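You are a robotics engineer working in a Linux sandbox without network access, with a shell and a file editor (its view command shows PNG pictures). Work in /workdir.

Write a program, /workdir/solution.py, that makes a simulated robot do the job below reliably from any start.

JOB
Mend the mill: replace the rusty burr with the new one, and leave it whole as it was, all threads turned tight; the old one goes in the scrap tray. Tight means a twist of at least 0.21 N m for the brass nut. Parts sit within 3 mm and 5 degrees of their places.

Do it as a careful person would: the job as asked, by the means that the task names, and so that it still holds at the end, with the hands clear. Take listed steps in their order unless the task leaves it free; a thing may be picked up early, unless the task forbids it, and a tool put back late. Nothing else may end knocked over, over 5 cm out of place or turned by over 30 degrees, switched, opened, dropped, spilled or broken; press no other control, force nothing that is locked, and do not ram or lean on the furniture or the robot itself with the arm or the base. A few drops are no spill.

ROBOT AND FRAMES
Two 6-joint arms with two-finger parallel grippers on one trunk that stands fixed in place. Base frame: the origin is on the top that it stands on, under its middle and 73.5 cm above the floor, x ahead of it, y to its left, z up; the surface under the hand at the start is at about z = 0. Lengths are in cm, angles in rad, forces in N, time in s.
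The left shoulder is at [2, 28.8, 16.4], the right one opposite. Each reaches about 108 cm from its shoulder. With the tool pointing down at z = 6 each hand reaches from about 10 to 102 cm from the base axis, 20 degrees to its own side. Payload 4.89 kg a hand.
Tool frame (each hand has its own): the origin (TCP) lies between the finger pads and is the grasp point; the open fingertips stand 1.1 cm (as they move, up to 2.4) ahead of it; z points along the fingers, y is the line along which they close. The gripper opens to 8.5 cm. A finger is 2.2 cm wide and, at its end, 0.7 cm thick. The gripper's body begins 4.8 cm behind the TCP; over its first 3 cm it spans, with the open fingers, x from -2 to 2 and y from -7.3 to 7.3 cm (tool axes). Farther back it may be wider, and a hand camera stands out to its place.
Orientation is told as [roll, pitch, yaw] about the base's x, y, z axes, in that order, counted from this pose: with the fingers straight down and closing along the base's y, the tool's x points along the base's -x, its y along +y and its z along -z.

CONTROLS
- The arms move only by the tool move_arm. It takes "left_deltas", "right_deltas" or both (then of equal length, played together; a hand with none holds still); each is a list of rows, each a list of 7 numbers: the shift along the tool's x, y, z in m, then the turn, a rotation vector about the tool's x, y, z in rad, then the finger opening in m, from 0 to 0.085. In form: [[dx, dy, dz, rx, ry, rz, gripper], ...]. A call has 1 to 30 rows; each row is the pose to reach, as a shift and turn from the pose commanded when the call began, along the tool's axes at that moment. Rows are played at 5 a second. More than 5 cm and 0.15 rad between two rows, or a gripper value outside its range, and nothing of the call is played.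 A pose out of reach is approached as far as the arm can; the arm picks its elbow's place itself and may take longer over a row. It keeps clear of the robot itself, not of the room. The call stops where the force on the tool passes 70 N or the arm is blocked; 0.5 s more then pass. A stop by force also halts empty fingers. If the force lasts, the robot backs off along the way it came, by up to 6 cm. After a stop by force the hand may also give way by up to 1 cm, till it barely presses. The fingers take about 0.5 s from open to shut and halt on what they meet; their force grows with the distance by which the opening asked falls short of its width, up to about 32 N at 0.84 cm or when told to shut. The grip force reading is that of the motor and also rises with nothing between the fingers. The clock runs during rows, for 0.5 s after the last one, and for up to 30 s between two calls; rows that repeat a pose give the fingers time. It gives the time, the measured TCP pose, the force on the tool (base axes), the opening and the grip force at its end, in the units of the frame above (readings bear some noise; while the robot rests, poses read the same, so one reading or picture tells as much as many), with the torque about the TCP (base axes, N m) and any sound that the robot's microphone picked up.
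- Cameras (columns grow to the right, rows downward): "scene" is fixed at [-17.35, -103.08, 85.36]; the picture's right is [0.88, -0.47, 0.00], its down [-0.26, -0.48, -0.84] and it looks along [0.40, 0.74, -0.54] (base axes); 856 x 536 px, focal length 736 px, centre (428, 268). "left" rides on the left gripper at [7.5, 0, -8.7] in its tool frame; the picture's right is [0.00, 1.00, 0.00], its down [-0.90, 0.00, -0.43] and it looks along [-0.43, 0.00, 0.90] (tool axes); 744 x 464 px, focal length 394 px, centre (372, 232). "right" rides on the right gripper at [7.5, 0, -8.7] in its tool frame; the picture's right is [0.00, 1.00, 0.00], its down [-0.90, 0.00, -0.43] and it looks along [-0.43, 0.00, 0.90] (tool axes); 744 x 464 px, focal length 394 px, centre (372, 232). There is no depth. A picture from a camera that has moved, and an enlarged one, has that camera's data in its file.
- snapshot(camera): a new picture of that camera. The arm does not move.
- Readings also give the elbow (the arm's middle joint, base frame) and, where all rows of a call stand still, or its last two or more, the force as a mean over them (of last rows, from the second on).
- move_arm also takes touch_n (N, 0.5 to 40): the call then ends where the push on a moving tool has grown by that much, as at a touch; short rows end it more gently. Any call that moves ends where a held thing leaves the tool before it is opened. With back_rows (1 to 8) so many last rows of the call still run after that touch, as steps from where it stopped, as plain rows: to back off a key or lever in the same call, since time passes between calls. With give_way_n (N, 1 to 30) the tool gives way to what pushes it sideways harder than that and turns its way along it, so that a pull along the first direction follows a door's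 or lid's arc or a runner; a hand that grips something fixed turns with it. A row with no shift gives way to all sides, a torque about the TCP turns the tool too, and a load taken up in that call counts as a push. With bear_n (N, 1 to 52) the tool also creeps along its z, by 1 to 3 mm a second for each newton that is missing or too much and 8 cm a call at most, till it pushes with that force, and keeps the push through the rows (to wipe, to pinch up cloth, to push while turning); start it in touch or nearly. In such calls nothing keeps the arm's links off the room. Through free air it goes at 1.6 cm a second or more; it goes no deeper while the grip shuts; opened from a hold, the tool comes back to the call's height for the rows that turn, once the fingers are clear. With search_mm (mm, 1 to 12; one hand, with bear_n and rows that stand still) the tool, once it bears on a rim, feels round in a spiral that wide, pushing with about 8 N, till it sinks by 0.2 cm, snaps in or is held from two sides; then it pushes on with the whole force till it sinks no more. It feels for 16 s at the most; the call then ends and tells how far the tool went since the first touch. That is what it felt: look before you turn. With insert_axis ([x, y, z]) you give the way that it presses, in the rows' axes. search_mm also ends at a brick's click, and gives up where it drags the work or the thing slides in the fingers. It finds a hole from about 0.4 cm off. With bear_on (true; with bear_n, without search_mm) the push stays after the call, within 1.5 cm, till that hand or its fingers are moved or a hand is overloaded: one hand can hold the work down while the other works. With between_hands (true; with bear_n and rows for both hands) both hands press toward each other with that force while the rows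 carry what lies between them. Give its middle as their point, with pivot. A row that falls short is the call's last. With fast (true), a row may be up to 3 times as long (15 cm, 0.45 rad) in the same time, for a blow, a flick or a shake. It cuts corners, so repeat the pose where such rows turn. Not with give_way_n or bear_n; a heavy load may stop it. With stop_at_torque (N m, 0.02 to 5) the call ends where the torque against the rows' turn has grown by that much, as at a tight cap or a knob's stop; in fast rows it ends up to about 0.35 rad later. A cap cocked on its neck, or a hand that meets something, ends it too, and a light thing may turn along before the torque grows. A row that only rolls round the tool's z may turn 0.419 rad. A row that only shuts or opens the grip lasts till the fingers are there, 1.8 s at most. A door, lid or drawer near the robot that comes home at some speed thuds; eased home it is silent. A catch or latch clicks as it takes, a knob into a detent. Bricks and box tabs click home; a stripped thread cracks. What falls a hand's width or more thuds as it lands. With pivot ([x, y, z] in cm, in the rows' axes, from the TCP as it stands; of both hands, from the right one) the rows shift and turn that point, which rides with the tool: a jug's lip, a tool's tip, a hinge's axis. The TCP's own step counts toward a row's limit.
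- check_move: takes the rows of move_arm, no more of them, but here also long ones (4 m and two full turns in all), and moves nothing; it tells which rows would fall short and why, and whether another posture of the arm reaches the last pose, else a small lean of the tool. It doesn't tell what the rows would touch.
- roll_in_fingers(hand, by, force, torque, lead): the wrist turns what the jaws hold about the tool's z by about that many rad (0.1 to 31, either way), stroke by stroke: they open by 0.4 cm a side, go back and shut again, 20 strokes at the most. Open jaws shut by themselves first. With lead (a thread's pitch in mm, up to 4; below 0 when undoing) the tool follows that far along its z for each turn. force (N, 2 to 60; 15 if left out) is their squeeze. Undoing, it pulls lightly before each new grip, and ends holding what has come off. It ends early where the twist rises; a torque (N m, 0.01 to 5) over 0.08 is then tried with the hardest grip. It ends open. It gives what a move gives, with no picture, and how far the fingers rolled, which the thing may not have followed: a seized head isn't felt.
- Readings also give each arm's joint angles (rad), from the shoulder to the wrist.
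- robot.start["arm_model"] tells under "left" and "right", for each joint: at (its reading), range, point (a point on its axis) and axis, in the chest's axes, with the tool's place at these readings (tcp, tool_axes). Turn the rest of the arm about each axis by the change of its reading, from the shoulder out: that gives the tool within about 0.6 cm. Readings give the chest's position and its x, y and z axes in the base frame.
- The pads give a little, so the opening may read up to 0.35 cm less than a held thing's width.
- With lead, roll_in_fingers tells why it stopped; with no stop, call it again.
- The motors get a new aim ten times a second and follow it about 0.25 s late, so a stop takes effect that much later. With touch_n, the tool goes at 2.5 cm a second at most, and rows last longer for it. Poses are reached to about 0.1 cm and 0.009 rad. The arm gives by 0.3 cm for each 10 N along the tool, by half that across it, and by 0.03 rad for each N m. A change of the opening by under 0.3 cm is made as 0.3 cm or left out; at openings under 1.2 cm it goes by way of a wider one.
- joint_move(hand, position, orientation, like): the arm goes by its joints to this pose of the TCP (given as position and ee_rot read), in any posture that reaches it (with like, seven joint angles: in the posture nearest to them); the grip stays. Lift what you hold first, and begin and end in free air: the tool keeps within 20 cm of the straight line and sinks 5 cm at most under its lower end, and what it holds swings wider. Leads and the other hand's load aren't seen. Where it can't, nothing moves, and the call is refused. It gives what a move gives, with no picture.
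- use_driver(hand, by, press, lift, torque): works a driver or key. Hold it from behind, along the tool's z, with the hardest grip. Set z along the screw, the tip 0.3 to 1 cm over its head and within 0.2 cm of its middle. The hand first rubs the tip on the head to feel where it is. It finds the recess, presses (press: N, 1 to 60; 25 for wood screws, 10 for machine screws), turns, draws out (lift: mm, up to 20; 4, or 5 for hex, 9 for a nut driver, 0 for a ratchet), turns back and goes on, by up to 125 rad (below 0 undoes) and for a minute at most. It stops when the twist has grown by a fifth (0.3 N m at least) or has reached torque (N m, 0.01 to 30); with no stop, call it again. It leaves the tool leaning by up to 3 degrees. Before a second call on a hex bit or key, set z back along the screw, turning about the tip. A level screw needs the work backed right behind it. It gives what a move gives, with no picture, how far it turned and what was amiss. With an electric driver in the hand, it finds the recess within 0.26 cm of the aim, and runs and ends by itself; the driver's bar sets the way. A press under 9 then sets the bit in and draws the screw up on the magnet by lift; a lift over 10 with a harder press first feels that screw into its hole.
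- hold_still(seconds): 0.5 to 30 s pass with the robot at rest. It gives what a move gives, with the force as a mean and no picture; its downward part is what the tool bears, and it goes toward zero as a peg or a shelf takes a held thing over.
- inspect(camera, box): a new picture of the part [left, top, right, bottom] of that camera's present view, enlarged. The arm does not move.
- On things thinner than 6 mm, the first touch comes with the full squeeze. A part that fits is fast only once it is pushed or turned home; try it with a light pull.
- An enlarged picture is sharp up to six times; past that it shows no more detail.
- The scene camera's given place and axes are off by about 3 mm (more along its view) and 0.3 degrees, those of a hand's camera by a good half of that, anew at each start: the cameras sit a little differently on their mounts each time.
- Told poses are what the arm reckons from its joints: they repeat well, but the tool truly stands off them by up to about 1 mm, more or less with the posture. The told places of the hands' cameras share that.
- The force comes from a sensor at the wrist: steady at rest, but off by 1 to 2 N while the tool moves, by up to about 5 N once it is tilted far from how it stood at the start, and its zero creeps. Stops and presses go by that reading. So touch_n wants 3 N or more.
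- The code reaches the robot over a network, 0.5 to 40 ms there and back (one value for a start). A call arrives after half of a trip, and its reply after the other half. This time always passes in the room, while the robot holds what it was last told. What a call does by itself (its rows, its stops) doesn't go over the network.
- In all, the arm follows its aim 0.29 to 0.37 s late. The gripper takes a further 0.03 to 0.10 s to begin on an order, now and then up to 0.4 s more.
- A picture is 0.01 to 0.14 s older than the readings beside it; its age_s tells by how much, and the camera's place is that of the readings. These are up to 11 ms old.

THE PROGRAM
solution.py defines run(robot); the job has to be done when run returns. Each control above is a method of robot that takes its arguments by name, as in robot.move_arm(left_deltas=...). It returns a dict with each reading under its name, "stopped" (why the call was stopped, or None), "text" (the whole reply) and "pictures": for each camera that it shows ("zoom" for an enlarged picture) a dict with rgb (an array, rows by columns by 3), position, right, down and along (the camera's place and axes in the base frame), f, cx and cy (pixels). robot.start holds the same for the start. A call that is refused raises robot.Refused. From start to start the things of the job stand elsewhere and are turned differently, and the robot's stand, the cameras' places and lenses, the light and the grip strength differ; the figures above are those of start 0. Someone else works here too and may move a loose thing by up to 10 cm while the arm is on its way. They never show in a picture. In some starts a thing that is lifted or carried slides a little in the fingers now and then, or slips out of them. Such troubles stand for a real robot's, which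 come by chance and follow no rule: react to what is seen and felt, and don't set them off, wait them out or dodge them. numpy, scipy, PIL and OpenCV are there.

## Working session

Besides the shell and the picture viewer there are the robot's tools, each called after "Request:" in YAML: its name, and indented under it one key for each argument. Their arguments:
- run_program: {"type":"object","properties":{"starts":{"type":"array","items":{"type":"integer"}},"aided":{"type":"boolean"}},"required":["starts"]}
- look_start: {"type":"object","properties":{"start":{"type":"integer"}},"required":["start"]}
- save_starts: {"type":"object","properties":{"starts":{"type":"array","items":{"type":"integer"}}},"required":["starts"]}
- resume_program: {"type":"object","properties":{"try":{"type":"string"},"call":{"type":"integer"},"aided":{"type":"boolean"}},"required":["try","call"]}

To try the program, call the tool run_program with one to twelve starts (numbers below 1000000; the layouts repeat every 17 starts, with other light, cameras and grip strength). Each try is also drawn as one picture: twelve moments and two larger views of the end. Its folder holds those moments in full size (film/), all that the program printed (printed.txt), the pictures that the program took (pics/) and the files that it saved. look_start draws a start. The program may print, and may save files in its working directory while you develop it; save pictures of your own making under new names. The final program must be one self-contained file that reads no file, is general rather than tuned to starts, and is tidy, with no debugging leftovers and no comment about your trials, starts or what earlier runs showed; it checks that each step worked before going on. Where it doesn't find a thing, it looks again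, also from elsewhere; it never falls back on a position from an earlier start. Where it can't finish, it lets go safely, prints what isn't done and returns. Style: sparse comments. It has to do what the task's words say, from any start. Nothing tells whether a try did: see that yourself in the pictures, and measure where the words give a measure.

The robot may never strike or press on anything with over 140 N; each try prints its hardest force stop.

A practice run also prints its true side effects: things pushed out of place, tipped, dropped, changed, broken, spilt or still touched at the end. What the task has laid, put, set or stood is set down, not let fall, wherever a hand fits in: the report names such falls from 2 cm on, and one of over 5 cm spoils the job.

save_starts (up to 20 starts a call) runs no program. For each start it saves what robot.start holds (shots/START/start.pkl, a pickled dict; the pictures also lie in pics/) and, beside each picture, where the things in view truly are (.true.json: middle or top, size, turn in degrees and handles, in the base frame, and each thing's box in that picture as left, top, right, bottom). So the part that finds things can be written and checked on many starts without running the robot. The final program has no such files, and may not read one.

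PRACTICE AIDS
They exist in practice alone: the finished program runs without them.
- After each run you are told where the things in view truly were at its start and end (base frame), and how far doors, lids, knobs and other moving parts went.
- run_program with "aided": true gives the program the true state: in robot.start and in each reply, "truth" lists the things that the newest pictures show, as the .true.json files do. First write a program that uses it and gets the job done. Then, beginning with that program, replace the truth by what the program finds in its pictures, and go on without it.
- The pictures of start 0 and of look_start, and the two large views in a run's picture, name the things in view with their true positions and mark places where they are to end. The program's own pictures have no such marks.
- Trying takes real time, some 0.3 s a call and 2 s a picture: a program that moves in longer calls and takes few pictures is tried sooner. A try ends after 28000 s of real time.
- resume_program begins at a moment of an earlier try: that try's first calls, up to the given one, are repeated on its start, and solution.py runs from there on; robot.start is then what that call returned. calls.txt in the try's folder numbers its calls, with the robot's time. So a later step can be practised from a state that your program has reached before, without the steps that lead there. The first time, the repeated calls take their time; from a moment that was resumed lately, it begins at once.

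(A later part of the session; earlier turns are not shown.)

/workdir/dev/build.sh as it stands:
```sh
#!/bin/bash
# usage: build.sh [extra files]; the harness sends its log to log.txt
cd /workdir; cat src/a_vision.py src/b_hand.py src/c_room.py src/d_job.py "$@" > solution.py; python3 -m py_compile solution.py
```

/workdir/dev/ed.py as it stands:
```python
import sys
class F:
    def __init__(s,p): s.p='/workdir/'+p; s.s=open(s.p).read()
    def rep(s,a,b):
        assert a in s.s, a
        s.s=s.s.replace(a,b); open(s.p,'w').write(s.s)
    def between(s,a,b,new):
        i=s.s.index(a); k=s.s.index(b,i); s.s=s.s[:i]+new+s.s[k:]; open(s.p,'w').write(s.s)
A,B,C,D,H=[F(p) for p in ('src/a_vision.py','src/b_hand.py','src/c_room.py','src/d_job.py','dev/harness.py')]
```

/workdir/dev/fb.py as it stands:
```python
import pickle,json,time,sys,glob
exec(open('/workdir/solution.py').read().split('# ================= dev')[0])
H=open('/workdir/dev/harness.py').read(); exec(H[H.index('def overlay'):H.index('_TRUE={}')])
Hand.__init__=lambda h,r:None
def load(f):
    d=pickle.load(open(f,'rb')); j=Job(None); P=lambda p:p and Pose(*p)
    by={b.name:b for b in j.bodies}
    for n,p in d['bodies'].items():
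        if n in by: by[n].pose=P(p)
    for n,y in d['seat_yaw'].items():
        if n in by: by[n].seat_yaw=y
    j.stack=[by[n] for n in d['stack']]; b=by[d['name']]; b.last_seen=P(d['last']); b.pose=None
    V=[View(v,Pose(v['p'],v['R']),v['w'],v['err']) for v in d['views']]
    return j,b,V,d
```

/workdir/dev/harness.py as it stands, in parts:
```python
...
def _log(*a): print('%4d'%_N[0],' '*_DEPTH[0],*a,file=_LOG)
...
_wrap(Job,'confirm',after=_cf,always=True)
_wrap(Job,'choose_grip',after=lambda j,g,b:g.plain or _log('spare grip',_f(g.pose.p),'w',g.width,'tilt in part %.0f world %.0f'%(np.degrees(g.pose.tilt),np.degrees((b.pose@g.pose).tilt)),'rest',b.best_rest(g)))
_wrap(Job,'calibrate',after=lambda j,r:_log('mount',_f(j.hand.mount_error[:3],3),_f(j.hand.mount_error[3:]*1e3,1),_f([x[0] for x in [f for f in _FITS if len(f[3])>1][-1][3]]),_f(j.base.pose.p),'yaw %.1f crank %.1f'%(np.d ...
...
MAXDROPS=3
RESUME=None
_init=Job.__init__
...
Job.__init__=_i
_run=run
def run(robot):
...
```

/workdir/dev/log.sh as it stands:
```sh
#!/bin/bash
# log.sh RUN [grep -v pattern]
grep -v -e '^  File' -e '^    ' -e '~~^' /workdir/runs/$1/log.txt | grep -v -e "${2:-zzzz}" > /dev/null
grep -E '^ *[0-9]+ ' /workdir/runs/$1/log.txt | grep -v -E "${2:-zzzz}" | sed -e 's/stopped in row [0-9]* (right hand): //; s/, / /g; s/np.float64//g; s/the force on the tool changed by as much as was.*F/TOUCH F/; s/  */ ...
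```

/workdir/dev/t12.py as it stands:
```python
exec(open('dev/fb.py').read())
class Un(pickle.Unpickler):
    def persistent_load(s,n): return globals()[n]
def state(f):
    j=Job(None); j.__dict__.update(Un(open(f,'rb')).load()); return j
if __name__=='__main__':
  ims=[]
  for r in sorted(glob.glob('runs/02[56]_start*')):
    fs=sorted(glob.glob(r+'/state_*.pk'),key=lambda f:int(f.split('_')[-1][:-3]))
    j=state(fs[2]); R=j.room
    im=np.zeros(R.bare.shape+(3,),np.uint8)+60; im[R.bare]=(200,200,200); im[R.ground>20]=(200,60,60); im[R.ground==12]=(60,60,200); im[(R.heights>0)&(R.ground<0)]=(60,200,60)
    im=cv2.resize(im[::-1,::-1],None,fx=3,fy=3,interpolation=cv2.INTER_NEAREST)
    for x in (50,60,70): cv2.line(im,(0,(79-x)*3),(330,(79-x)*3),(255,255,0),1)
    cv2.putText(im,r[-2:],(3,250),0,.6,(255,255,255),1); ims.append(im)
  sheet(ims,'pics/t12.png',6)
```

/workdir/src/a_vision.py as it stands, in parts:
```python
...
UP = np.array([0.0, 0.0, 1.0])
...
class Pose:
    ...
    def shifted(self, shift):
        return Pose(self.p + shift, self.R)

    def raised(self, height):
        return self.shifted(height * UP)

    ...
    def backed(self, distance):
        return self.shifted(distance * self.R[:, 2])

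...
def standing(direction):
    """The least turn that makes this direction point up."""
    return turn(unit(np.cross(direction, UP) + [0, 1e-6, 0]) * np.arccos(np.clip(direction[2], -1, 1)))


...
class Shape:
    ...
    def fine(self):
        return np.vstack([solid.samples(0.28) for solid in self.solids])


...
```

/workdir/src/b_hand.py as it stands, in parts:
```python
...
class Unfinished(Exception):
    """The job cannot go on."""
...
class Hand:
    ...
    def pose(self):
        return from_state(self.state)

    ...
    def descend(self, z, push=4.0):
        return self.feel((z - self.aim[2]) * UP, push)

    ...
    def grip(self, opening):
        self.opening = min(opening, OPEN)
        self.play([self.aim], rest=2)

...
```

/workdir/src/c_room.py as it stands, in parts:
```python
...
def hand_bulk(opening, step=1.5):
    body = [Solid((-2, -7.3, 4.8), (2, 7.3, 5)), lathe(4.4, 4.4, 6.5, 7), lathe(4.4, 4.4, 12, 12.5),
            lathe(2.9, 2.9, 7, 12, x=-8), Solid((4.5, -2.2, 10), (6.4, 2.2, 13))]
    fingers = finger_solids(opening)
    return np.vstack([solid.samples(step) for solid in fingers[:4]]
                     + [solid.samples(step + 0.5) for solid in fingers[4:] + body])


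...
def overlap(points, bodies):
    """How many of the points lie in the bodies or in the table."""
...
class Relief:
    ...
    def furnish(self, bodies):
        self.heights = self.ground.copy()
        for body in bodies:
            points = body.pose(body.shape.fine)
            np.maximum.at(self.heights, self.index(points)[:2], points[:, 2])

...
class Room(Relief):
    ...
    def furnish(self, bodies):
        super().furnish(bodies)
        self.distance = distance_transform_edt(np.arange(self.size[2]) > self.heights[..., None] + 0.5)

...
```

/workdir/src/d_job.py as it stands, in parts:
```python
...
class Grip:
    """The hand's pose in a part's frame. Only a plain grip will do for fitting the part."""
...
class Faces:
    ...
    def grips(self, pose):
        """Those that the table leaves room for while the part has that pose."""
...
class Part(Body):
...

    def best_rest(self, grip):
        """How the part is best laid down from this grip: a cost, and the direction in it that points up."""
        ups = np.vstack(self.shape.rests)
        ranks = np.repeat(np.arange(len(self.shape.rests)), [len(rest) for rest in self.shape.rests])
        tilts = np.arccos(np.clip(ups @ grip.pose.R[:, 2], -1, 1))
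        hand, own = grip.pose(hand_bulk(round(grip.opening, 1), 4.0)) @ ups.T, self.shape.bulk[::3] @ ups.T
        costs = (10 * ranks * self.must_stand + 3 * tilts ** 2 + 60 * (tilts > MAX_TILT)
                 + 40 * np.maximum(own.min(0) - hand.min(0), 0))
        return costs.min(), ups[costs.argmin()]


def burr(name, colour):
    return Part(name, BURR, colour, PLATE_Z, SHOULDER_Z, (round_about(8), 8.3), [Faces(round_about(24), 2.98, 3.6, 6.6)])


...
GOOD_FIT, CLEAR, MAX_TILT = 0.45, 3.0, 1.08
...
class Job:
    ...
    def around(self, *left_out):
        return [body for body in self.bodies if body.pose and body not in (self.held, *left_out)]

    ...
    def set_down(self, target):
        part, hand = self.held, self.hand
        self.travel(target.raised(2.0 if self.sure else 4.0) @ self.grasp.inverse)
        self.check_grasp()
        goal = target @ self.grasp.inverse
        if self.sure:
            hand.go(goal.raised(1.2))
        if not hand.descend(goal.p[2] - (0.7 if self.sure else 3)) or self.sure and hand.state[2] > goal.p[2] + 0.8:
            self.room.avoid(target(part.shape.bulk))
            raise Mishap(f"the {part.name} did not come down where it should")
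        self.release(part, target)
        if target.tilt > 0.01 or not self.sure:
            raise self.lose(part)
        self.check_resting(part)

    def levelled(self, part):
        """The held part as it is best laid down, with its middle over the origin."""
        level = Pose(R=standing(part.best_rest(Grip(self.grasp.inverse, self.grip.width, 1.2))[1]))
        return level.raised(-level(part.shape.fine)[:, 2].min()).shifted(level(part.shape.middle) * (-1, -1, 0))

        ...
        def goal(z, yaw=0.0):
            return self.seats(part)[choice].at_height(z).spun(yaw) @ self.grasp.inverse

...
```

```bash
cd /workdir; cat > /tmp/e.py <<'E'
exec(open('dev/ed.py').read())
D.between('''    def best_rest(self''','''def burr(''','''    def best_rest(self, grip):
        """How the part is best laid down from this grip: a cost, and its pose when it or a finger meets the table."""
        ups = np.vstack(self.shape.rests)
        ranks = np.repeat(np.arange(len(self.shape.rests)), [len(rest) for rest in self.shape.rests])
        tilts = np.arccos(np.clip(ups @ grip.pose.R[:, 2], -1, 1))
        own = (self.shape.fine[::7] @ ups.T).min(0)
        gaps = np.maximum(own - (grip.pose(hand_bulk(round(grip.opening, 1), 4.0)) @ ups.T).min(0), 0)
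        costs = 40 * ranks * self.must_stand + 3 * tilts ** 2 + 200 * (tilts > MAX_TILT) + np.where(ranks, 15, 100) * gaps
        best = costs.argmin()
        return costs[best], Pose((gaps - own)[best] * UP, standing(ups[best]))


''')
D.rep('''        level = Pose(R=standing(part.best_rest(Grip(self.grasp.inverse, self.grip.width, 1.2))[1]))
        return level.raised(-level(part.shape.fine)[:, 2].min()).shifted(level(part.shape.middle) * (-1, -1, 0))''',
'''        _, level = part.best_rest(Grip(self.grasp.inverse, self.grip.width, 1.2))
        return level.shifted(level(part.shape.middle) * (-1, -1, 0))''')
H.rep("'rest',b.best_rest(g)","'rest %.1f t%.0f z%.1f'%(b.best_rest(g)[0],np.degrees(b.best_rest(g)[1].tilt),b.best_rest(g)[1](b.shape.fine)[:,2].min())")
E
python3 /tmp/e.py; dev/build.sh dev/harness.py; ls runs/028_start33/state* runs/028_start44/state* | tr '\n' ' ' | sed 's/runs.028_start...state_//g'
cat > dev/t17.py <<'E'
__name__='x'
exec(open('dev/t12.py').read())
j=state('runs/%s.pk'%sys.argv[1]); p=getattr(j,sys.argv[2]); print(p.pose.p,np.degrees(p.pose.tilt))
rows=[]; t=time.time()
G=[g for F in p.faces for g in F.grips(p.pose)]; print(len(G),time.time()-t)
C=[g.cost+3*(p.pose@g.pose).tilt**2+p.best_rest(g)[0] for g in G]; print(time.time()-t); n=0
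for k,i in enumerate(np.argsort(C)):
    g=G[i]; w=p.pose@g.pose
    if overlap(w(hand_bulk(g.opening,.4)),[p]) or overlap(w(hand_bulk(g.width+.4,.4)),[p]) or any(overlap(w.backed(d)(hand_bulk(g.opening,.9)),[p]) for d in np.arange(1.5,13,1.5)): continue
    c,r=p.best_rest(g)
    print(k,'%.1f'%C[i],'w',g.width,'p',g.pose.p.round(1),'axis',g.pose.R[:,2].round(2),'close',g.pose.R[:,1].round(2),'cost %.1f tilt %.0f rest %.0f gap %.1f hand %.0f'%(g.cost,np.degrees(w.tilt),np.degrees(r.tilt),r(p.shape.fine)[:,2].min(),np.degrees((r@g.pose).tilt)),'%.0fs'%(time.time()-t)); n+=1
    if n>9: break
E
```

```text
1.pk 101.pk 109.pk 119.pk 127.pk 137.pk 145.pk 165.pk 186.pk 19.pk 207.pk 222.pk 240.pk 248.pk 259.pk 277.pk 285.pk 296.pk 314.pk 322.pk 333.pk 351.pk 360.pk 371.pk 389.pk 398.pk 409.pk 427.pk 435.pk 446.pk 464.pk 473.pk 484.pk 502.pk 7.pk 83.pk 91.pk 1.pk 101.pk 108.pk 126.pk 135.pk 143.pk 153.pk 160.pk 178.pk 19.pk 195.pk 213.pk 234.pk 300.pk 321.pk 329.pk 340.pk 358.pk 368.pk 386.pk 394.pk 405.pk 423.pk 432.pk 446.pk 464.pk 473.pk 487.pk 505.pk 513.pk 526.pk 544.pk 552.pk 565.pk 583.pk 591.pk 604.pk 7.pk 84.pk 92.pk 
```

```bash
cd /workdir; python3 dev/t17.py 028_start33/state_277 crank; python3 dev/t17.py 028_start44/state_386 hopper;  wc -l /tmp/t8.txt
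```

```text
[ 35.05459297 -29.05944095   1.75215752] 164.50254412463642
567 0.21826982498168945
0.26728200912475586
12 44.5 w 2.76 p [10.4  1.3  1.6] axis [ 0.33  0.81 -0.49] close [ 0.92 -0.38  0.  ] cost -1.9 tilt 56 rest 90 gap 0.2 hand 35 0s
13 44.5 w 2.76 p [10.4 -1.3  1.6] axis [ 0.33 -0.81 -0.49] close [-0.92 -0.38  0.  ] cost -1.9 tilt 56 rest 90 gap 0.2 hand 35 0s
14 44.8 w 2.76 p [10.3 -1.2  1.4] axis [ 0.27 -0.66 -0.7 ] close [-0.92 -0.38  0.  ] cost -1.8 tilt 42 rest 90 gap 0.2 hand 48 0s
15 44.8 w 2.76 p [10.3 -1.2  1.4] axis [ 0.27 -0.66 -0.7 ] close [0.92 0.38 0.  ] cost -1.8 tilt 42 rest 90 gap 0.2 hand 48 0s
17 44.9 w 2.76 p [10.3  1.2  1.4] axis [ 0.27  0.66 -0.7 ] close [-0.92  0.38  0.  ] cost -1.9 tilt 42 rest 90 gap 0.2 hand 48 0s
18 44.9 w 2.76 p [10.3  1.2  1.4] axis [ 0.27  0.66 -0.7 ] close [ 0.92 -0.38  0.  ] cost -1.9 tilt 42 rest 90 gap 0.2 hand 48 0s
42 61.6 w 2.76 p [10.9 -1.1  1.6] axis [ 0.51 -0.51 -0.7 ] close [0.71 0.71 0.  ] cost -2.2 tilt 36 rest 90 gap 1.3 hand 58 0s
43 61.6 w 2.76 p [10.9 -1.1  1.6] axis [ 0.51 -0.51 -0.7 ] close [-0.71 -0.71  0.  ] cost -2.2 tilt 36 rest 90 gap 1.3 hand 58 0s
44 61.7 w 2.76 p [11.  -1.2  1.9] axis [ 0.62 -0.62 -0.49] close [-0.71 -0.71  0.  ] cost -2.4 tilt 51 rest 90 gap 1.3 hand 51 0s
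45 61.7 w 2.76 p [11.   1.2  1.9] axis [ 0.62  0.62 -0.49] close [ 0.71 -0.71  0.  ] cost -2.6 tilt 50 rest 90 gap 1.3 hand 51 0s
[44.16899549 32.1220911   7.40791532] 179.92871207408763
612 0.3620274066925049
0.4583261013031006
0 38.9 w 7.45 p [0.2 0.  1.6] axis [-0.72  0.   -0.7 ] close [0. 1. 0.] cost -4.8 tilt 46 rest 90 gap 0.0 hand 44 0s
1 38.9 w 7.45 p [ 0.2 -0.   1.6] axis [-0.72  0.   -0.7 ] close [-0. -1.  0.] cost -4.8 tilt 46 rest 90 gap 0.0 hand 44 0s
2 38.9 w 7.45 p [-0.2  0.   1.6] axis [ 0.72  0.   -0.7 ] close [0. 1. 0.] cost -4.8 tilt 46 rest 90 gap 0.0 hand 44 0s
3 38.9 w 7.45 p [-0.2  0.   1.6] axis [ 0.72 -0.   -0.7 ] close [-0. -1.  0.] cost -4.8 tilt 46 rest 90 gap 0.0 hand 44 0s
4 39.2 w 7.45 p [0.  0.  1.9] axis [-0.72  0.   -0.7 ] close [0. 1. 0.] cost -4.5 tilt 46 rest 90 gap 0.0 hand 44 0s
5 39.2 w 7.45 p [ 0.5 -0.   1.4] axis [-0.72  0.   -0.7 ] close [-0. -1.  0.] cost -4.5 tilt 46 rest 90 gap 0.0 hand 44 0s
6 39.2 w 7.45 p [ 0.  -0.   1.9] axis [-0.72  0.   -0.7 ] close [-0. -1.  0.] cost -4.5 tilt 46 rest 90 gap 0.0 hand 44 0s
7 39.2 w 7.45 p [0.5 0.  1.4] axis [-0.72  0.   -0.7 ] close [0. 1. 0.] cost -4.5 tilt 46 rest 90 gap 0.0 hand 44 0s
8 39.2 w 7.45 p [-0.5  0.   1.4] axis [ 0.72  0.   -0.7 ] close [0. 1. 0.] cost -4.5 tilt 46 rest 90 gap 0.0 hand 44 0s
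9 39.2 w 7.45 p [-0.5  0.   1.4] axis [ 0.72 -0.   -0.7 ] close [-0. -1.  0.] cost -4.5 tilt 46 rest 90 gap 0.0 hand 44 0s
54 /tmp/t8.txt
```

```bash
cd /workdir; cat > /tmp/e.py <<'E'
exec(open('dev/ed.py').read())
D.rep("hand.descend(goal.p[2] - (0.7 if self.sure else 3))","hand.descend(goal.p[2] - (1.5 if self.sure else 3))")
H.between('RESUME=None','_run=run','''LIMIT=170
_init=Job.__init__
def _i(j,r):
    _J[0]=j
    if r.start['time']<5: return _init(j,r)
    import glob
    class Un(_pickle.Unpickler):
        def persistent_load(s,n): return globals()[n]
    t=r.start['time']; best=None
    for f in glob.glob('/workdir/runs/*/calls.txt'):
        for l in open(f):
            w=l.split()
            if len(w)>2 and w[0].isdigit() and abs(float(w[1])-t)<.25 and _os.path.exists(f[:-9]+'state_%s.pk'%w[0]):
                try: d=Un(open(f[:-9]+'state_%s.pk'%w[0],'rb')).load()
                except Exception: continue
                e=np.abs(np.subtract(d['hand'].reading['right_position'],r.start['right_position'])).max()
                if best is None or e<best[0]: best=e,f,int(w[0]),d
    e,f,n,d=best; _N[0]=n+1; _log('RESUMED',f,n,e)
    r.start['pictures']=r._r.snapshot(camera='right')['pictures']; _init(j,r)
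    by={b.name:b for b in j.bodies}
    for b in d['bodies']:
        for k in ('pose','last_seen','seat_yaw','rise','trapped','fallen'):
            if hasattr(b,k): setattr(by[b.name],k,getattr(b,k))
    j.stack=[by[b.name] for b in d['stack']]; j.held=d['held'] and by[d['held'].name]
    for k in ('grip','grasp','room','sure','calibrated','tight','verified'): setattr(j,k,d[k])
    j.room.furnish(j.around())
    j.hand.aim,j.hand.opening=d['hand'].aim,d['hand'].opening; j.hand.mount_error[:]=d['hand'].mount_error
    globals()['park_left']=lambda r:None
    ns=Job.next_step
    def limited(j):
        if _N[0]>n+LIMIT and not j.held: raise Unfinished('LIMIT')
        return ns(j)
    Job.next_step=limited
Job.__init__=_i
''')
E
python3 /tmp/e.py; dev/build.sh dev/harness.py; ls runs/028_start48/state* runs/029_start55/state* runs/028_start50/state* | tr '\n' ' ' | sed 's/runs.02._start...state_//g'
```

```text
1.pk 101.pk 108.pk 126.pk 135.pk 142.pk 160.pk 170.pk 178.pk 19.pk 198.pk 212.pk 7.pk 84.pk 92.pk 1.pk 102.pk 109.pk 127.pk 136.pk 144.pk 155.pk 163.pk 183.pk 19.pk 197.pk 7.pk 84.pk 92.pk 1.pk 102.pk 110.pk 119.pk 127.pk 137.pk 146.pk 166.pk 187.pk 19.pk 210.pk 230.pk 248.pk 262.pk 280.pk 288.pk 294.pk 312.pk 320.pk 336.pk 386.pk 396.pk 404.pk 413.pk 421.pk 431.pk 440.pk 7.pk 83.pk 92.pk 
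```

Request:
resume_program:
  try: "028_start33"
  call: 277
  aided: true

```text
start 33: the program ran to its end; ended at 520 s after 4 calls; force stops 0; side effects: none; picture: runs/030_start33/film.png
truly, at the start (base frame, cm): mill base middle [33.2, 8.7, 10.3], turned -112.0 degrees; new burr middle [38.2, -11.6, 4.9], turned -48.0 degrees; mill hopper middle [33.2, 8.7, 12.2], turned -112.0 degrees; mill crank middle [31.4, 4.2, 18.9], turned -112.0 degrees; spacer middle [33.2, 8.7, 18.8], turned -112.0 degrees; brass nut middle [33.2, 8.7, 20.1], turned -112.0 degrees; rusty burr middle [33.2, 8.7, 13.4], turned -112.0 degrees; leaflet middle [67.4, -3.8, 13.3], turned -80.0 degrees
truly, at the end (base frame, cm): mill base middle [33.2, 8.7, 10.3], turned -112.0 degrees; new burr middle [33.2, 8.6, 13.4], turned -21.0 degrees; mill hopper middle [33.2, 8.7, 12.2], turned -112.0 degrees; mill crank middle [40.1, -29.9, 1.0], turned -11.0 degrees; brass nut middle [46.0, -18.0, 0.9], turned 112.0 degrees; rusty burr middle [18.1, -12.7, 5.3], turned -158.0 degrees; mill scrap top [18.1, -12.7, 0.4], turned 67.0 degrees; leaflet middle [67.4, -3.8, 13.3], turned -80.0 degrees
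```

Request:
resume_program:
  try: "028_start48"
  call: 212
  aided: true

```text
start 48: the program ran to its end; ended at 389 s after 4 calls; force stops 0; side effects: none; picture: runs/031_start48/film.png
truly, at the start (base frame, cm): mill base middle [41.0, 21.6, 10.3], turned -151.0 degrees; new burr middle [40.3, -5.7, 4.9], turned 14.0 degrees; mill hopper middle [41.1, 21.6, 12.2], turned -151.0 degrees; mill crank middle [36.9, 19.2, 18.9], turned -151.0 degrees; spacer middle [41.0, 21.6, 18.8], turned -151.0 degrees; brass nut middle [41.1, 21.6, 20.1], turned -151.0 degrees; rusty burr middle [41.1, 21.6, 13.4], turned -151.0 degrees; mill scrap top [43.6, -19.1, 0.4], turned -71.0 degrees; leaflet middle [69.4, 5.2, 13.3], turned -93.0 degrees
truly, at the end (base frame, cm): mill base middle [41.0, 21.6, 10.3], turned -151.0 degrees; new burr middle [44.1, -7.0, 2.2], turned -79.0 degrees; mill hopper middle [22.0, 2.1, 3.7], turned -148.0 degrees; mill crank middle [18.5, 13.9, 1.6], turned 42.0 degrees; brass nut middle [46.1, 6.0, 0.9], turned 74.0 degrees; leaflet middle [69.4, 5.2, 13.3], turned -93.0 degrees
```

```bash
cd /workdir; ls -t runs | head -3
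```

```text
031_start48
030_start33
029_start60
```

```bash
cd /workdir; cat runs/030_start33/log.txt runs/031_start48/log.txt | cut -c1-900; tail -5 runs/030_start33/calls.txt;  wc -l /tmp/t8.txt
```

```text
 278  RESUMED /workdir/runs/028_start33/calls.txt 277 0.00999999999999801
 278  == mount crank t=510 
 278  == take crank t=510 
 279  spare grip [10.31 -1.22 1.41] w 2.76 tilt in part 134 world 42 rest 45.1 t90 z0.2
 279  !! approach KeyError 'scene'
 279  == withdraw t=510 
 281  CRASH p[0](*step[1:]) /     ~~~~~~~^^^^^^^^^^^ /   File "solution.py", line 1743, in g /     try: r=f(self,*a,**k) /            ~^^^^^^^^^^^^^ /   File "solution.py", line 1483, in mount /     if not self.take(part): /            ~~~~~~~~~^^^^^^ /   File "solution.py", line 1743, in g /     try: r=f(self,*a,**k) /            ~^^^^^^^^^^^^^ /   File "solution.py", line 1393, in take /     self.approach(part) /     ~~~~~~~~~~~~~^^^^^^ /   File "solution.py", line 1743, in g /     try: r=f(self,*a,**k) /            ~^^^^^^^^^^^^^ /   File "solution.py", line 1365, in approach /     self.travel(goal.backed(standoff + 3.5)) /     ~~~~~~~~~~~^^^^^^^^^^^^^^^^^^^^^^^^^^^^^ /   File "solution.py", line 1815, in _travel /     if _RNG[0] is None: _RNG[0]=np.random.default_rng(int(j.robot.start['pictures']['scene']['rgb'].sum())%100000) /                                                        
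 281  end; tight False t=520 real 11 s, cpu 1 s
 213  RESUMED /workdir/runs/028_start48/calls.txt 212 0.020000000000003126
 213  == find new burr t=384 
 214  !! look_round KeyError 'scene'
 214  == withdraw t=384 
 216  CRASH e "solution.py", line 1743, in g /     try: r=f(self,*a,**k) /            ~^^^^^^^^^^^^^ /   File "solution.py", line 1651, in work /     step[0](*step[1:]) /     ~~~~~~~^^^^^^^^^^^ /   File "solution.py", line 1743, in g /     try: r=f(self,*a,**k) /            ~^^^^^^^^^^^^^ /   File "solution.py", line 1227, in find /     views = self.overview(poses) if poses else self.look_round(last, 33) /                                                ~~~~~~~~~~~~~~~^^^^^^^^^^ /   File "solution.py", line 1743, in g /     try: r=f(self,*a,**k) /            ~^^^^^^^^^^^^^ /   File "solution.py", line 1136, in look_round /     self.travel(pose) /     ~~~~~~~~~~~^^^^^^ /   File "solution.py", line 1815, in _travel /     if _RNG[0] is None: _RNG[0]=np.random.default_rng(int(j.robot.start['pictures']['scene']['rgb'].sum())%100000) /                                                           ~
 216  end; tight False t=389 real 6 s, cpu 1 s
277 510.3 s inspect
278 510.3 s snapshot
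279 510.7 s check_move
280 512.0 s move_arm
281 520.3 s move_arm
230 /tmp/t8.txt
```

```bash
cd /workdir; cat > /tmp/e.py <<'E'
exec(open('dev/ed.py').read())
H.rep("j.robot.start['pictures']['scene']['rgb']","j.robot.start['pictures']['right']['rgb']")
E
python3 /tmp/e.py; dev/build.sh dev/harness.py; sort -k1,1 -k2,2n /tmp/t8.txt | awk '($1=="RIGHT" && $2<0.62) || ($1!="RIGHT" && $2>0.38) || $1=="wrong"'; cut -d' ' -f1 /tmp/t8.txt | sort | uniq -c
```

```text
RIGHT 0.00 025_start29/close_340 scrap tray true t0 z1.4 got t0 z1.40 0s
RIGHT 0.46 028_start47/close_544 mill true t0 z10.3 got t0 z10.27 2s
RIGHT 0.53 029_start55/close_458 brass nut true t74 z1.6 got t74 z1.49 8s
RIGHT 0.55 028_start44/close_276 rusty burr true t100 z2.5 got t100 z2.57 13s
RIGHT 0.55 028_start44/close_300 rusty burr true t100 z2.5 got t100 z2.53 12s
RIGHT 0.58 029_start55/close_355 brass nut true t90 z1.5 got t90 z1.48 8s
RIGHT 0.58 029_start55/close_370 brass nut true t90 z1.5 got t90 z1.50 8s
RIGHT 0.58 029_start55/close_386 brass nut true t90 z1.5 got t90 z1.48 8s
RIGHT 0.61 028_start44/close_178 hopper true t180 z3.7 got t180 z3.65 25s
RIGHT 0.61 028_start44/close_358 hopper true t180 z3.7 got t180 z3.71 25s
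RIGHT 0.61 028_start44/close_386 hopper true t180 z3.7 got t180 z3.71 25s
RIGHT 0.61 028_start44/close_423 hopper true t180 z3.7 got t180 z3.71 26s
far 0.41 024_start7/close_427 brass nut true t180 z0.9 got t110 z1.80 7s
far 0.41 024_start7/close_483 brass nut true t180 z0.9 got t104 z4.27 9s
far 0.44 025_start28/close_961 spacer true t6 z17.7 got t96 z6.28 9s
wrong 0.21 028_start37/close_279 scrap tray true t0 z1.4 got t0 z1.40 0s
wrong 0.30 029_start58/close_115 brass nut true t90 z13.6 got t74 z13.38 9s
    152 RIGHT
     76 far
      2 wrong
```

Request:
resume_program:
  try: "028_start33"
  call: 277
  aided: true

```text
start 33: the program ran to its end; ended at 964 s after 299 calls; force stops 0; side effects: none; picture: runs/032_start33/film.png
truly, at the start (base frame, cm): mill base middle [33.2, 8.7, 10.3], turned -112.0 degrees; new burr middle [38.2, -11.6, 4.9], turned -48.0 degrees; mill hopper middle [33.2, 8.7, 12.2], turned -112.0 degrees; mill crank middle [31.4, 4.2, 18.9], turned -112.0 degrees; spacer middle [33.2, 8.7, 18.8], turned -112.0 degrees; brass nut middle [33.2, 8.7, 20.1], turned -112.0 degrees; rusty burr middle [33.2, 8.7, 13.4], turned -112.0 degrees; leaflet middle [67.4, -3.8, 13.3], turned -80.0 degrees
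truly, at the end (base frame, cm): mill base middle [33.2, 8.7, 10.3], turned -112.0 degrees; new burr middle [33.2, 8.7, 13.4], turned -21.0 degrees; mill hopper middle [33.2, 8.7, 12.2], turned -112.0 degrees; mill crank middle [31.4, 4.2, 18.9], turned -113.0 degrees; spacer middle [33.3, 8.7, 18.8], turned -35.0 degrees; brass nut middle [33.2, 8.7, 20.1], turned -85.0 degrees; rusty burr middle [18.1, -12.7, 5.3], turned -158.0 degrees; mill scrap top [18.1, -12.7, 0.4], turned 67.0 degrees
Not done, as LIMIT: the last check
```

Request:
resume_program:
  try: "028_start48"
  call: 212
  aided: true

```text
start 48: the program ran to its end; ended at 676 s after 178 calls; force stops 0; side effects: none; picture: runs/033_start48/film.png
truly, at the start (base frame, cm): mill base middle [41.0, 21.6, 10.3], turned -151.0 degrees; new burr middle [40.3, -5.7, 4.9], turned 14.0 degrees; mill hopper middle [41.1, 21.6, 12.2], turned -151.0 degrees; mill crank middle [36.9, 19.2, 18.9], turned -151.0 degrees; spacer middle [41.0, 21.6, 18.8], turned -151.0 degrees; brass nut middle [41.1, 21.6, 20.1], turned -151.0 degrees; rusty burr middle [41.1, 21.6, 13.4], turned -151.0 degrees; mill scrap top [43.6, -19.1, 0.4], turned -71.0 degrees; leaflet middle [69.4, 5.2, 13.3], turned -93.0 degrees
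truly, at the end (base frame, cm): mill base middle [41.0, 21.6, 10.3], turned -151.0 degrees; new burr middle [41.0, 21.5, 13.4], turned -151.0 degrees; mill hopper middle [41.1, 21.5, 12.2], turned -151.0 degrees; mill crank middle [24.1, 8.2, 1.6], turned 48.0 degrees; spacer middle [32.0, 5.9, 0.5], turned -109.0 degrees; brass nut middle [46.1, 6.0, 0.9], turned 74.0 degrees
Not done, as LIMIT: the crank is not fitted; the spacer is not fitted; the brass nut is not fitted; the nut is not tightened on the new burr
```

```bash
cd /workdir; for r in $(ls -t runs | head -2); do echo == $r; dev/log.sh $r 'align|twist' 150 | head -70; done
```

```text
== 033_start48
 214 RESUMED /workdir/runs/031_start48/calls.txt 213 0.0
 214 == find new burr t=384 
 232 guess [43.9 -11.2 4.8] t100 -> ok cpu 8
 232 new burr q0.78 [44.10 -6.98 2.07] y46.0 t99.0 TRUE [44.1 -7.0] y-79.0 t99 z-2.9 #0
 232 == mount new burr t=409 
 232 == take new burr t=409 
 233 spare grip [1.28 -0.74 5.58] w 2.98 tilt in part 60 world 41 rest 3.2 t0 z0.0
 235 new burr q0.67 [44.27 -7.03 2.07] y45.7 t99.0 TRUE [44.1 -7.0] y-79.0 t99 z-2.9 #1
 238 grip w 2.92 F [0.8 0.1 0.4]
 240 new burr q0.77 [41.59 -6.37 5.10] y49.6 t99.1 grasp [4.04 0.01 -3.94] rpy[-43.0 -46.7 52.5] TRUE [41.5 -6.3] y-79.0 t99 z0.0 #2
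 240 == lay_aside new burr t=430 
 242 stop: the held thing left the tool; the commanded pose is now the [39.03 -6.29 8.32] F [0.9 -0.4 0.4] w 0.0
 242 !! travel Mishap the held thing left the tool; the commanded pose is now the measured one
 242 == recover t=432 
 246 == find new burr t=440 try 2
 264 guess [37.7 -5.4 2.0] t100 -> ok cpu 22
 264 new burr q0.78 [37.46 -5.93 2.14] y38.2 t98.9 TRUE [37.5 -5.9] y-88.0 t99 z-2.9 #3
 264 == mount new burr t=464 try 2
 264 == take new burr t=464 try 2
 265 spare grip [0.87 -1.51 6.12] w 2.98 tilt in part 60 world 42 rest 3.2 t0 z0.0
 268 new burr q0.70 [37.43 -5.92 2.14] y60.7 t98.9 TRUE [37.5 -5.9] y-88.0 t99 z-2.9 #4
 271 grip w 2.92 F [ 0.5 -0.1 1.4]
 273 new burr q0.64 [35.08 -5.13 5.01] y58.8 t99.1 grasp [-4.38 0.07 -4.66] rpy[-55.8 -25.5 -107.6] TRUE [35.1 -5.1] y-89.0 t99 z0.1 #5
 273 == lay_aside new burr t=497 try 2
 276 new burr q0.74 [30.09 -6.02 1.97] y58.9 t1.0 grasp [-4.43 0.07 -4.61] rpy[-56.3 -25.8 -107.1] TRUE [30.1 -6.0] y-144.0 t1 z1.9 #6
 278 stop: TOUCH; the [31.74 -5.96 6.19] F [-2.1 0.7 -1.9] w 2.92
 281 new burr q0.82 [30.01 -5.96 0.00] y67.1 t0.0 TRUE [30.0 -5.9] y-144.0 t0 z0.0 #7
 281 == mount new burr t=508 try 3
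 281 == take new burr t=508 try 3
 285 new burr q0.80 [30.06 -6.02 0.00] y36.6 t0.0 TRUE [30.0 -5.9] y-144.0 t0 z0.0 #8
 288 grip w 3.02 F [-0.4 -0.2 1.6]
 290 new burr q0.70 [30.02 -6.01 3.02] y36.3 t0.2 grasp [-0.02 -0.01 -8.30] rpy[-0.0 0.0 -45.5] TRUE [30.0 -6.0] y-144.0 t0 z3.0 #9
 293 mill q0.81 [41.03 21.40 0.01] y-150.8 t0.0 TRUE [41.0 21.6] y-151.0 t0 z0.0 #10
 294 new burr q0.77 [41.17 21.56 23.62] y30.0 t0.6 grasp [0.04 -0.01 -8.32] rpy[0.3 -0.3 -44.8] TRUE [41.2 21.6] y-151.0 t0 z23.6 #11
 299 stop: TOUCH; the [40.96 21.54 16.83] F [-0.2 0.5 -1.8] w 3.02
 302 mill q0.78 [41.02 21.47 0.01] y-150.6 t0.0 TRUE [41.0 21.6] y-151.0 t0 z0.0 #12
 303 new burr q0.82 [41.02 21.48 8.50] y-147.9 t0.0 TRUE [41.0 21.5] y-151.0 t0 z8.5 #13
 303 == mount hopper t=547 
 303 == take hopper t=547 
 306 hopper q0.88 [21.97 2.01 0.00] y-147.7 t0.0 TRUE [22.0 2.1] y-148.0 t0 z0.0 #14
 309 grip w 0.58 F [0.2 0.6 0.6]
 311 hopper q0.89 [21.95 1.85 2.98] y-147.8 t1.0 grasp [-0.06 5.27 -8.41] rpy[0.7 -0.4 179.9] TRUE [22.0 2.0] y-148.0 t1 z2.8 #15
 314 mill q0.74 [41.00 21.45 0.01] y-150.8 t0.0 TRUE [41.0 21.6] y-151.0 t0 z0.0 #16
 315 hopper q0.87 [41.01 21.40 23.65] y-150.3 t0.2 grasp [-0.07 5.25 -8.42] rpy[0.8 -0.5 180.0] TRUE [41.0 21.5] y-150.0 t0 z23.6 #17
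 321 stop: TOUCH; the [43.59 16.78 16.9] F [-1.0 0.3 -1.5] w 0.58
 324 mill q0.91 [41.02 21.47 0.01] y-150.7 t0.0 TRUE [41.0 21.6] y-151.0 t0 z0.0 #18
 325 hopper q0.91 [41.02 21.48 8.50] y-152.3 t0.0 TRUE [41.1 21.5] y-151.0 t0 z8.5 #19
 325 == mount crank t=581 
 325 == take crank t=581 
 326 check 4 : row 2 3 4 (row 2: the arm would meet the other arm; short by 10.8 cm and 0.681 rad; no clear posture reaches the last pose from here; i
 327 check 5 : row 2 3 4 5 (row 2: the arm would meet the other arm; short by 1.3 cm and 0.122 rad; no clear posture reaches the last pose from here; 
 328 check 4 : row 2 3 (row 2: the arm would meet the other arm; short by 1.2 cm and 0.105 rad; another posture of the arm reaches the last pose)
 329 check 4 : row 2 3 4 (row 2: the arm would meet the other arm; short by 1.5 cm and 0.087 rad; no clear posture reaches the last pose from here; it
 330 check 5 : row 3 4 5 (row 3: the arm would meet the other arm; short by 6.2 cm and 0.506 rad; no clear posture reaches the last pose from here; it
 331 spare grip [9.02 -1.88 3.17] w 2.76 tilt in part 89 world 21 rest 40.5 t90 z0.0
 333 crank q0.80 [18.55 13.78 1.61] y44.2 t90.2 TRUE [18.5 13.9] y42.0 t90 z-0.3 #20
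 336 grip w 2.77 F [-0.4 1.5 0.7]
 338 crank q0.82 [17.79 13.00 4.55] y43.1 t92.1 grasp [-3.12 9.06 1.83] rpy[-91.6 22.3 -90.8] TRUE [17.7 13.2] y42.0 t90 z2.6 #21
 338 == lay_aside crank t=594 
 341 crank q0.81 [24.06 9.95 3.81] y42.9 t90.2 grasp [-3.11 9.07 1.82] rpy[-91.6 22.2 -90.8] TRUE [24.0 10.1] y45.0 t88 z1.9 #22
 343 stop: TOUCH; the [26.1 13.94 3.31] F [-0.2 1.6 -0.7] w 2.77
 345 !! set_down Mishap the crank is not where it was
 345 == recover t=603 
 349 == find crank t=611 
 367 guess [24.3 9.9 1.9] t90 -> ok cpu 32
 367 crank q0.85 [23.98 10.12 1.60] y47.2 t90.7 TRUE [23.9 10.3] y45.0 t90 z-0.3 #23
 367 == mount crank t=636 try 2
 367 == take crank t=636 try 2
 368 check 4 : row 2 3 4 (row 2: the arm would meet the other arm; short by 2.6 cm and 0.454 rad; no clear posture reaches the last pose from here; it
 369 check 7 : row 5 6 7 (row 5: the arm would meet the other arm; short by 0.5 cm and 0.297 rad; no clear posture reaches the last pose from here; it
== 032_start33
 279 RESUMED /workdir/runs/030_start33/calls.txt 278 0.010000000000005116
 279 == mount crank t=510 
 279 == take crank t=510 
 280 spare grip [10.31 -1.22 1.41] w 2.76 tilt in part 134 world 42 rest 45.1 t90 z0.2
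 283 crank q0.90 [40.03 -30.00 1.09] y167.7 t164.5 TRUE [40.1 -29.9] y-11.0 t165 z-2.7 #0
 286 grip w 2.75 F [-1.4 1.3 0.1]
 288 crank q0.83 [40.88 -27.47 4.09] y175.6 t165.4 grasp [-4.60 9.01 -2.60] rpy[-135.3 -15.1 -73.4] TRUE [40.9 -27.4] y-10.0 t165 z0.3 #1
 288 == lay_aside crank t=528 
 291 crank q0.84 [34.07 -24.00 3.96] y-4.8 t89.8 grasp [-4.60 9.00 -2.61] rpy[-135.0 -14.9 -73.2] TRUE [34.0 -23.9] y-3.0 t90 z2.0 #2
 293 stop: TOUCH; the [39.43 -24.92 3.05] F [0.0 -0.3 -0.9] w 2.75
 295 !! set_down Mishap the crank is not where it was
 295 == recover t=539 
 299 == find crank t=547 
 317 guess [33.9 -24.3 1.9] t90 -> ok cpu 6
 317 crank q0.84 [33.95 -24.11 1.50] y-0.8 t90.3 TRUE [33.9 -23.9] y-3.0 t90 z-0.3 #3
 317 == mount crank t=573 try 2
 317 == take crank t=573 try 2
 318 spare grip [9.80 -1.49 3.64] w 2.76 tilt in part 60 world 31 rest 3.2 t0 z0.0
 321 crank q0.80 [33.86 -24.17 1.57] y-0.9 t90.3 TRUE [33.9 -23.9] y-3.0 t90 z-0.3 #4
 324 grip w 2.81 F [-0.6 1.2 0. ]
 326 crank q0.83 [33.97 -22.28 4.64] y-0.6 t89.4 grasp [2.35 -9.83 -3.03] rpy[-58.6 0.9 90.0] TRUE [34.0 -22.1] y-3.0 t89 z2.6 #5
 326 == lay_aside crank t=591 try 2
 329 crank q0.87 [24.66 -27.27 2.01] y44.4 t0.1 grasp [2.34 -9.82 -3.02] rpy[-58.7 0.8 90.0] TRUE [28.0 -23.9] y45.0 t0 z2.0 #6
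 331 stop: TOUCH; the [32.59 -21.49 3.65] F [-0.9 -0.5 1.1] w 2.81
 334 crank q0.91 [24.63 -27.34 -0.00] y44.6 t0.0 TRUE [28.0 -23.9] y45.0 t0 z0.0 #7
 334 == mount crank t=602 try 3
 334 == take crank t=602 try 3
 337 crank q0.85 [24.60 -27.36 -0.00] y44.7 t0.0 TRUE [28.0 -23.9] y45.0 t0 z0.0 #8
 340 grip w 1.6 F [-0.1 0.3 -0.3]
 342 crank q0.85 [24.51 -27.32 3.01] y44.3 t2.4 grasp [-4.22 0.05 -2.44] rpy[1.9 1.4 -0.2] TRUE [27.9 -23.9] y44.0 t0 z2.9 #9
 346 mill q0.87 [33.24 8.59 0.00] y-112.1 t0.0 TRUE [33.2 8.7] y-112.0 t0 z0.0 #10
 347 crank q0.89 [33.20 8.58 23.73] y-112.0 t0.2 grasp [-4.23 0.04 -2.44] rpy[1.8 1.4 -0.2] TRUE [31.5 4.3] y-112.0 t2 z23.6 #11
 351 stop: TOUCH; the [31.71 4.77 19.53] F [-0.5 0.5 -1.6] w 1.6
 354 mill q0.93 [33.24 8.60 0.00] y-112.2 t0.0 TRUE [33.2 8.7] y-112.0 t0 z0.0 #12
 355 crank q0.69 [33.18 8.55 16.95] y-111.4 t0.0 TRUE [31.4 4.1] y-111.0 t6 z15.9 #13
 355 == mount spacer t=635 
 355 == take spacer t=635 
 358 spacer q0.83 [42.04 23.94 0.00] y-54.3 t0.0 TRUE [42.0 24.0] y-66.0 t0 z0.0 #14
 361 grip w 2.88 F [-0.5 0.4 0.3]
 363 spacer q0.91 [42.04 23.97 3.02] y-54.5 t0.1 grasp [0.02 0.00 -2.55] rpy[-0.0 0.1 -45.0] TRUE [42.0 24.0] y-66.0 t0 z3.0 #15
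 366 mill q0.89 [33.25 8.58 0.00] y-111.9 t0.0 TRUE [33.2 8.7] y-112.0 t0 z0.0 #16
 367 spacer q0.91 [33.29 8.52 23.74] y-22.3 t0.3 grasp [0.02 -0.00 -2.55] rpy[-0.1 0.1 -45.1] TRUE [33.2 8.6] y-34.0 t0 z23.8 #17
 370 stop: TOUCH; the [33.22 8.67 20.91] F [-0.3 0.3 1.1] w 2.88
 373 mill q0.88 [33.26 8.59 0.00] y-111.9 t0.0 TRUE [33.2 8.7] y-112.0 t0 z0.0 #18
 374 spacer q0.73 [33.28 8.60 18.35] y-109.3 t0.0 TRUE [33.2 8.7] y-33.0 t5 z18.3 #19
 374 == mount brass nut t=660 
 374 == take brass nut t=660 
 377 brass nut q0.79 [46.09 -18.02 -0.00] y-79.4 t0.0 TRUE [46.0 -18.0] y112.0 t0 z0.0 #20
 380 grip w 3.11 F [-0.3 0.1 0.1]
 382 brass nut q0.74 [46.10 -17.98 2.98] y-79.1 t0.7 grasp [0.07 0.01 -2.51] rpy[0.1 0.8 -89.6] TRUE [46.0 -17.9] y112.0 t1 z3.0 #21
 386 mill q0.74 [33.26 8.59 0.00] y-111.7 t0.0 TRUE [33.2 8.7] y-112.0 t0 z0.0 #22
 387 brass nut q0.73 [33.23 8.65 23.62] y112.9 t0.1 grasp [0.06 0.01 -2.51] rpy[0.0 0.8 -89.6] TRUE [33.3 8.7] y-56.0 t0 z23.7 #23
 390 stop: TOUCH; the [33.29 8.68 22.48] F [0.1 -0.2 -0.2] w 3.04
 396 mill q0.71 [33.27 8.61 0.00] y-112.0 t0.0 TRUE [33.2 8.7] y-112.0 t0 z0.0 #24
 397 brass nut q0.74 [33.27 8.59 19.87] y-100.3 t0.0 TRUE [33.2 8.7] y1.0 t0 z19.9 #25
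 397 == tighten brass nut t=704 
 400 mill q0.71 [33.25 8.60 0.01] y-111.9 t0.0 TRUE [33.2 8.7] y-112.0 t0 z0.0 #26
 401 brass nut q0.76 [33.30 8.63 19.87] y-100.3 t0.0 TRUE [33.2 8.7] y1.0 t0 z19.9 #27
 407 grip w 3.17 F [0.2 1.6 0. ]
 414 grip w 3.11 F [ 0.2 0.9 -0.4]
 421 grip w 3.11 F [ 0.2 0. -0.5]
 428 grip w 3.17 F [-0.5 0.1 1.8]
 435 grip w 3.04 F [-0.9 0.8 2.5]
 442 grip w 3.17 F [-0.4 0.3 -0.4]
 449 grip w 3.08 F [-2.6 2. -0.4]
 451 torque stop [-0.08 -0.1 -0.11]
 512 torque stop [0.04 0.08 -0.44]
 574 mill q0.82 [33.28 8.59 0.01] y-111.9 t0.0 TRUE [33.2 8.7] y-112.0 t0 z0.0 #28
 575 brass nut q0.76 [33.29 8.62 19.30] y-118.9 t0.0 TRUE [33.2 8.7] y-85.0 t0 z19.3 #29
 575 !! work Unfinished LIMIT
```

```bash
cd /workdir; ls; ls runs | tail -20; wc -l src/*.py dev/harness.py; cat dev/build.sh
```

```text
__pycache__
dev
pics
runs
shots
solution.py
src
src_v020
src_v025
src_v028
start0
028_start47
028_start48
028_start49
028_start50
029_start51
029_start52
029_start53
029_start54
029_start55
029_start56
029_start57
029_start58
029_start59
029_start60
029_start61
029_start62
030_start33
031_start48
032_start33
033_start48
  507 src/a_vision.py
  193 src/b_hand.py
  220 src/c_room.py
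  763 src/d_job.py
  194 dev/harness.py
 1877 total
#!/bin/bash
# usage: build.sh [extra files]; the harness sends its log to log.txt
cd /workdir; cat src/a_vision.py src/b_hand.py src/c_room.py src/d_job.py "$@" > solution.py; python3 -m py_compile solution.py
```

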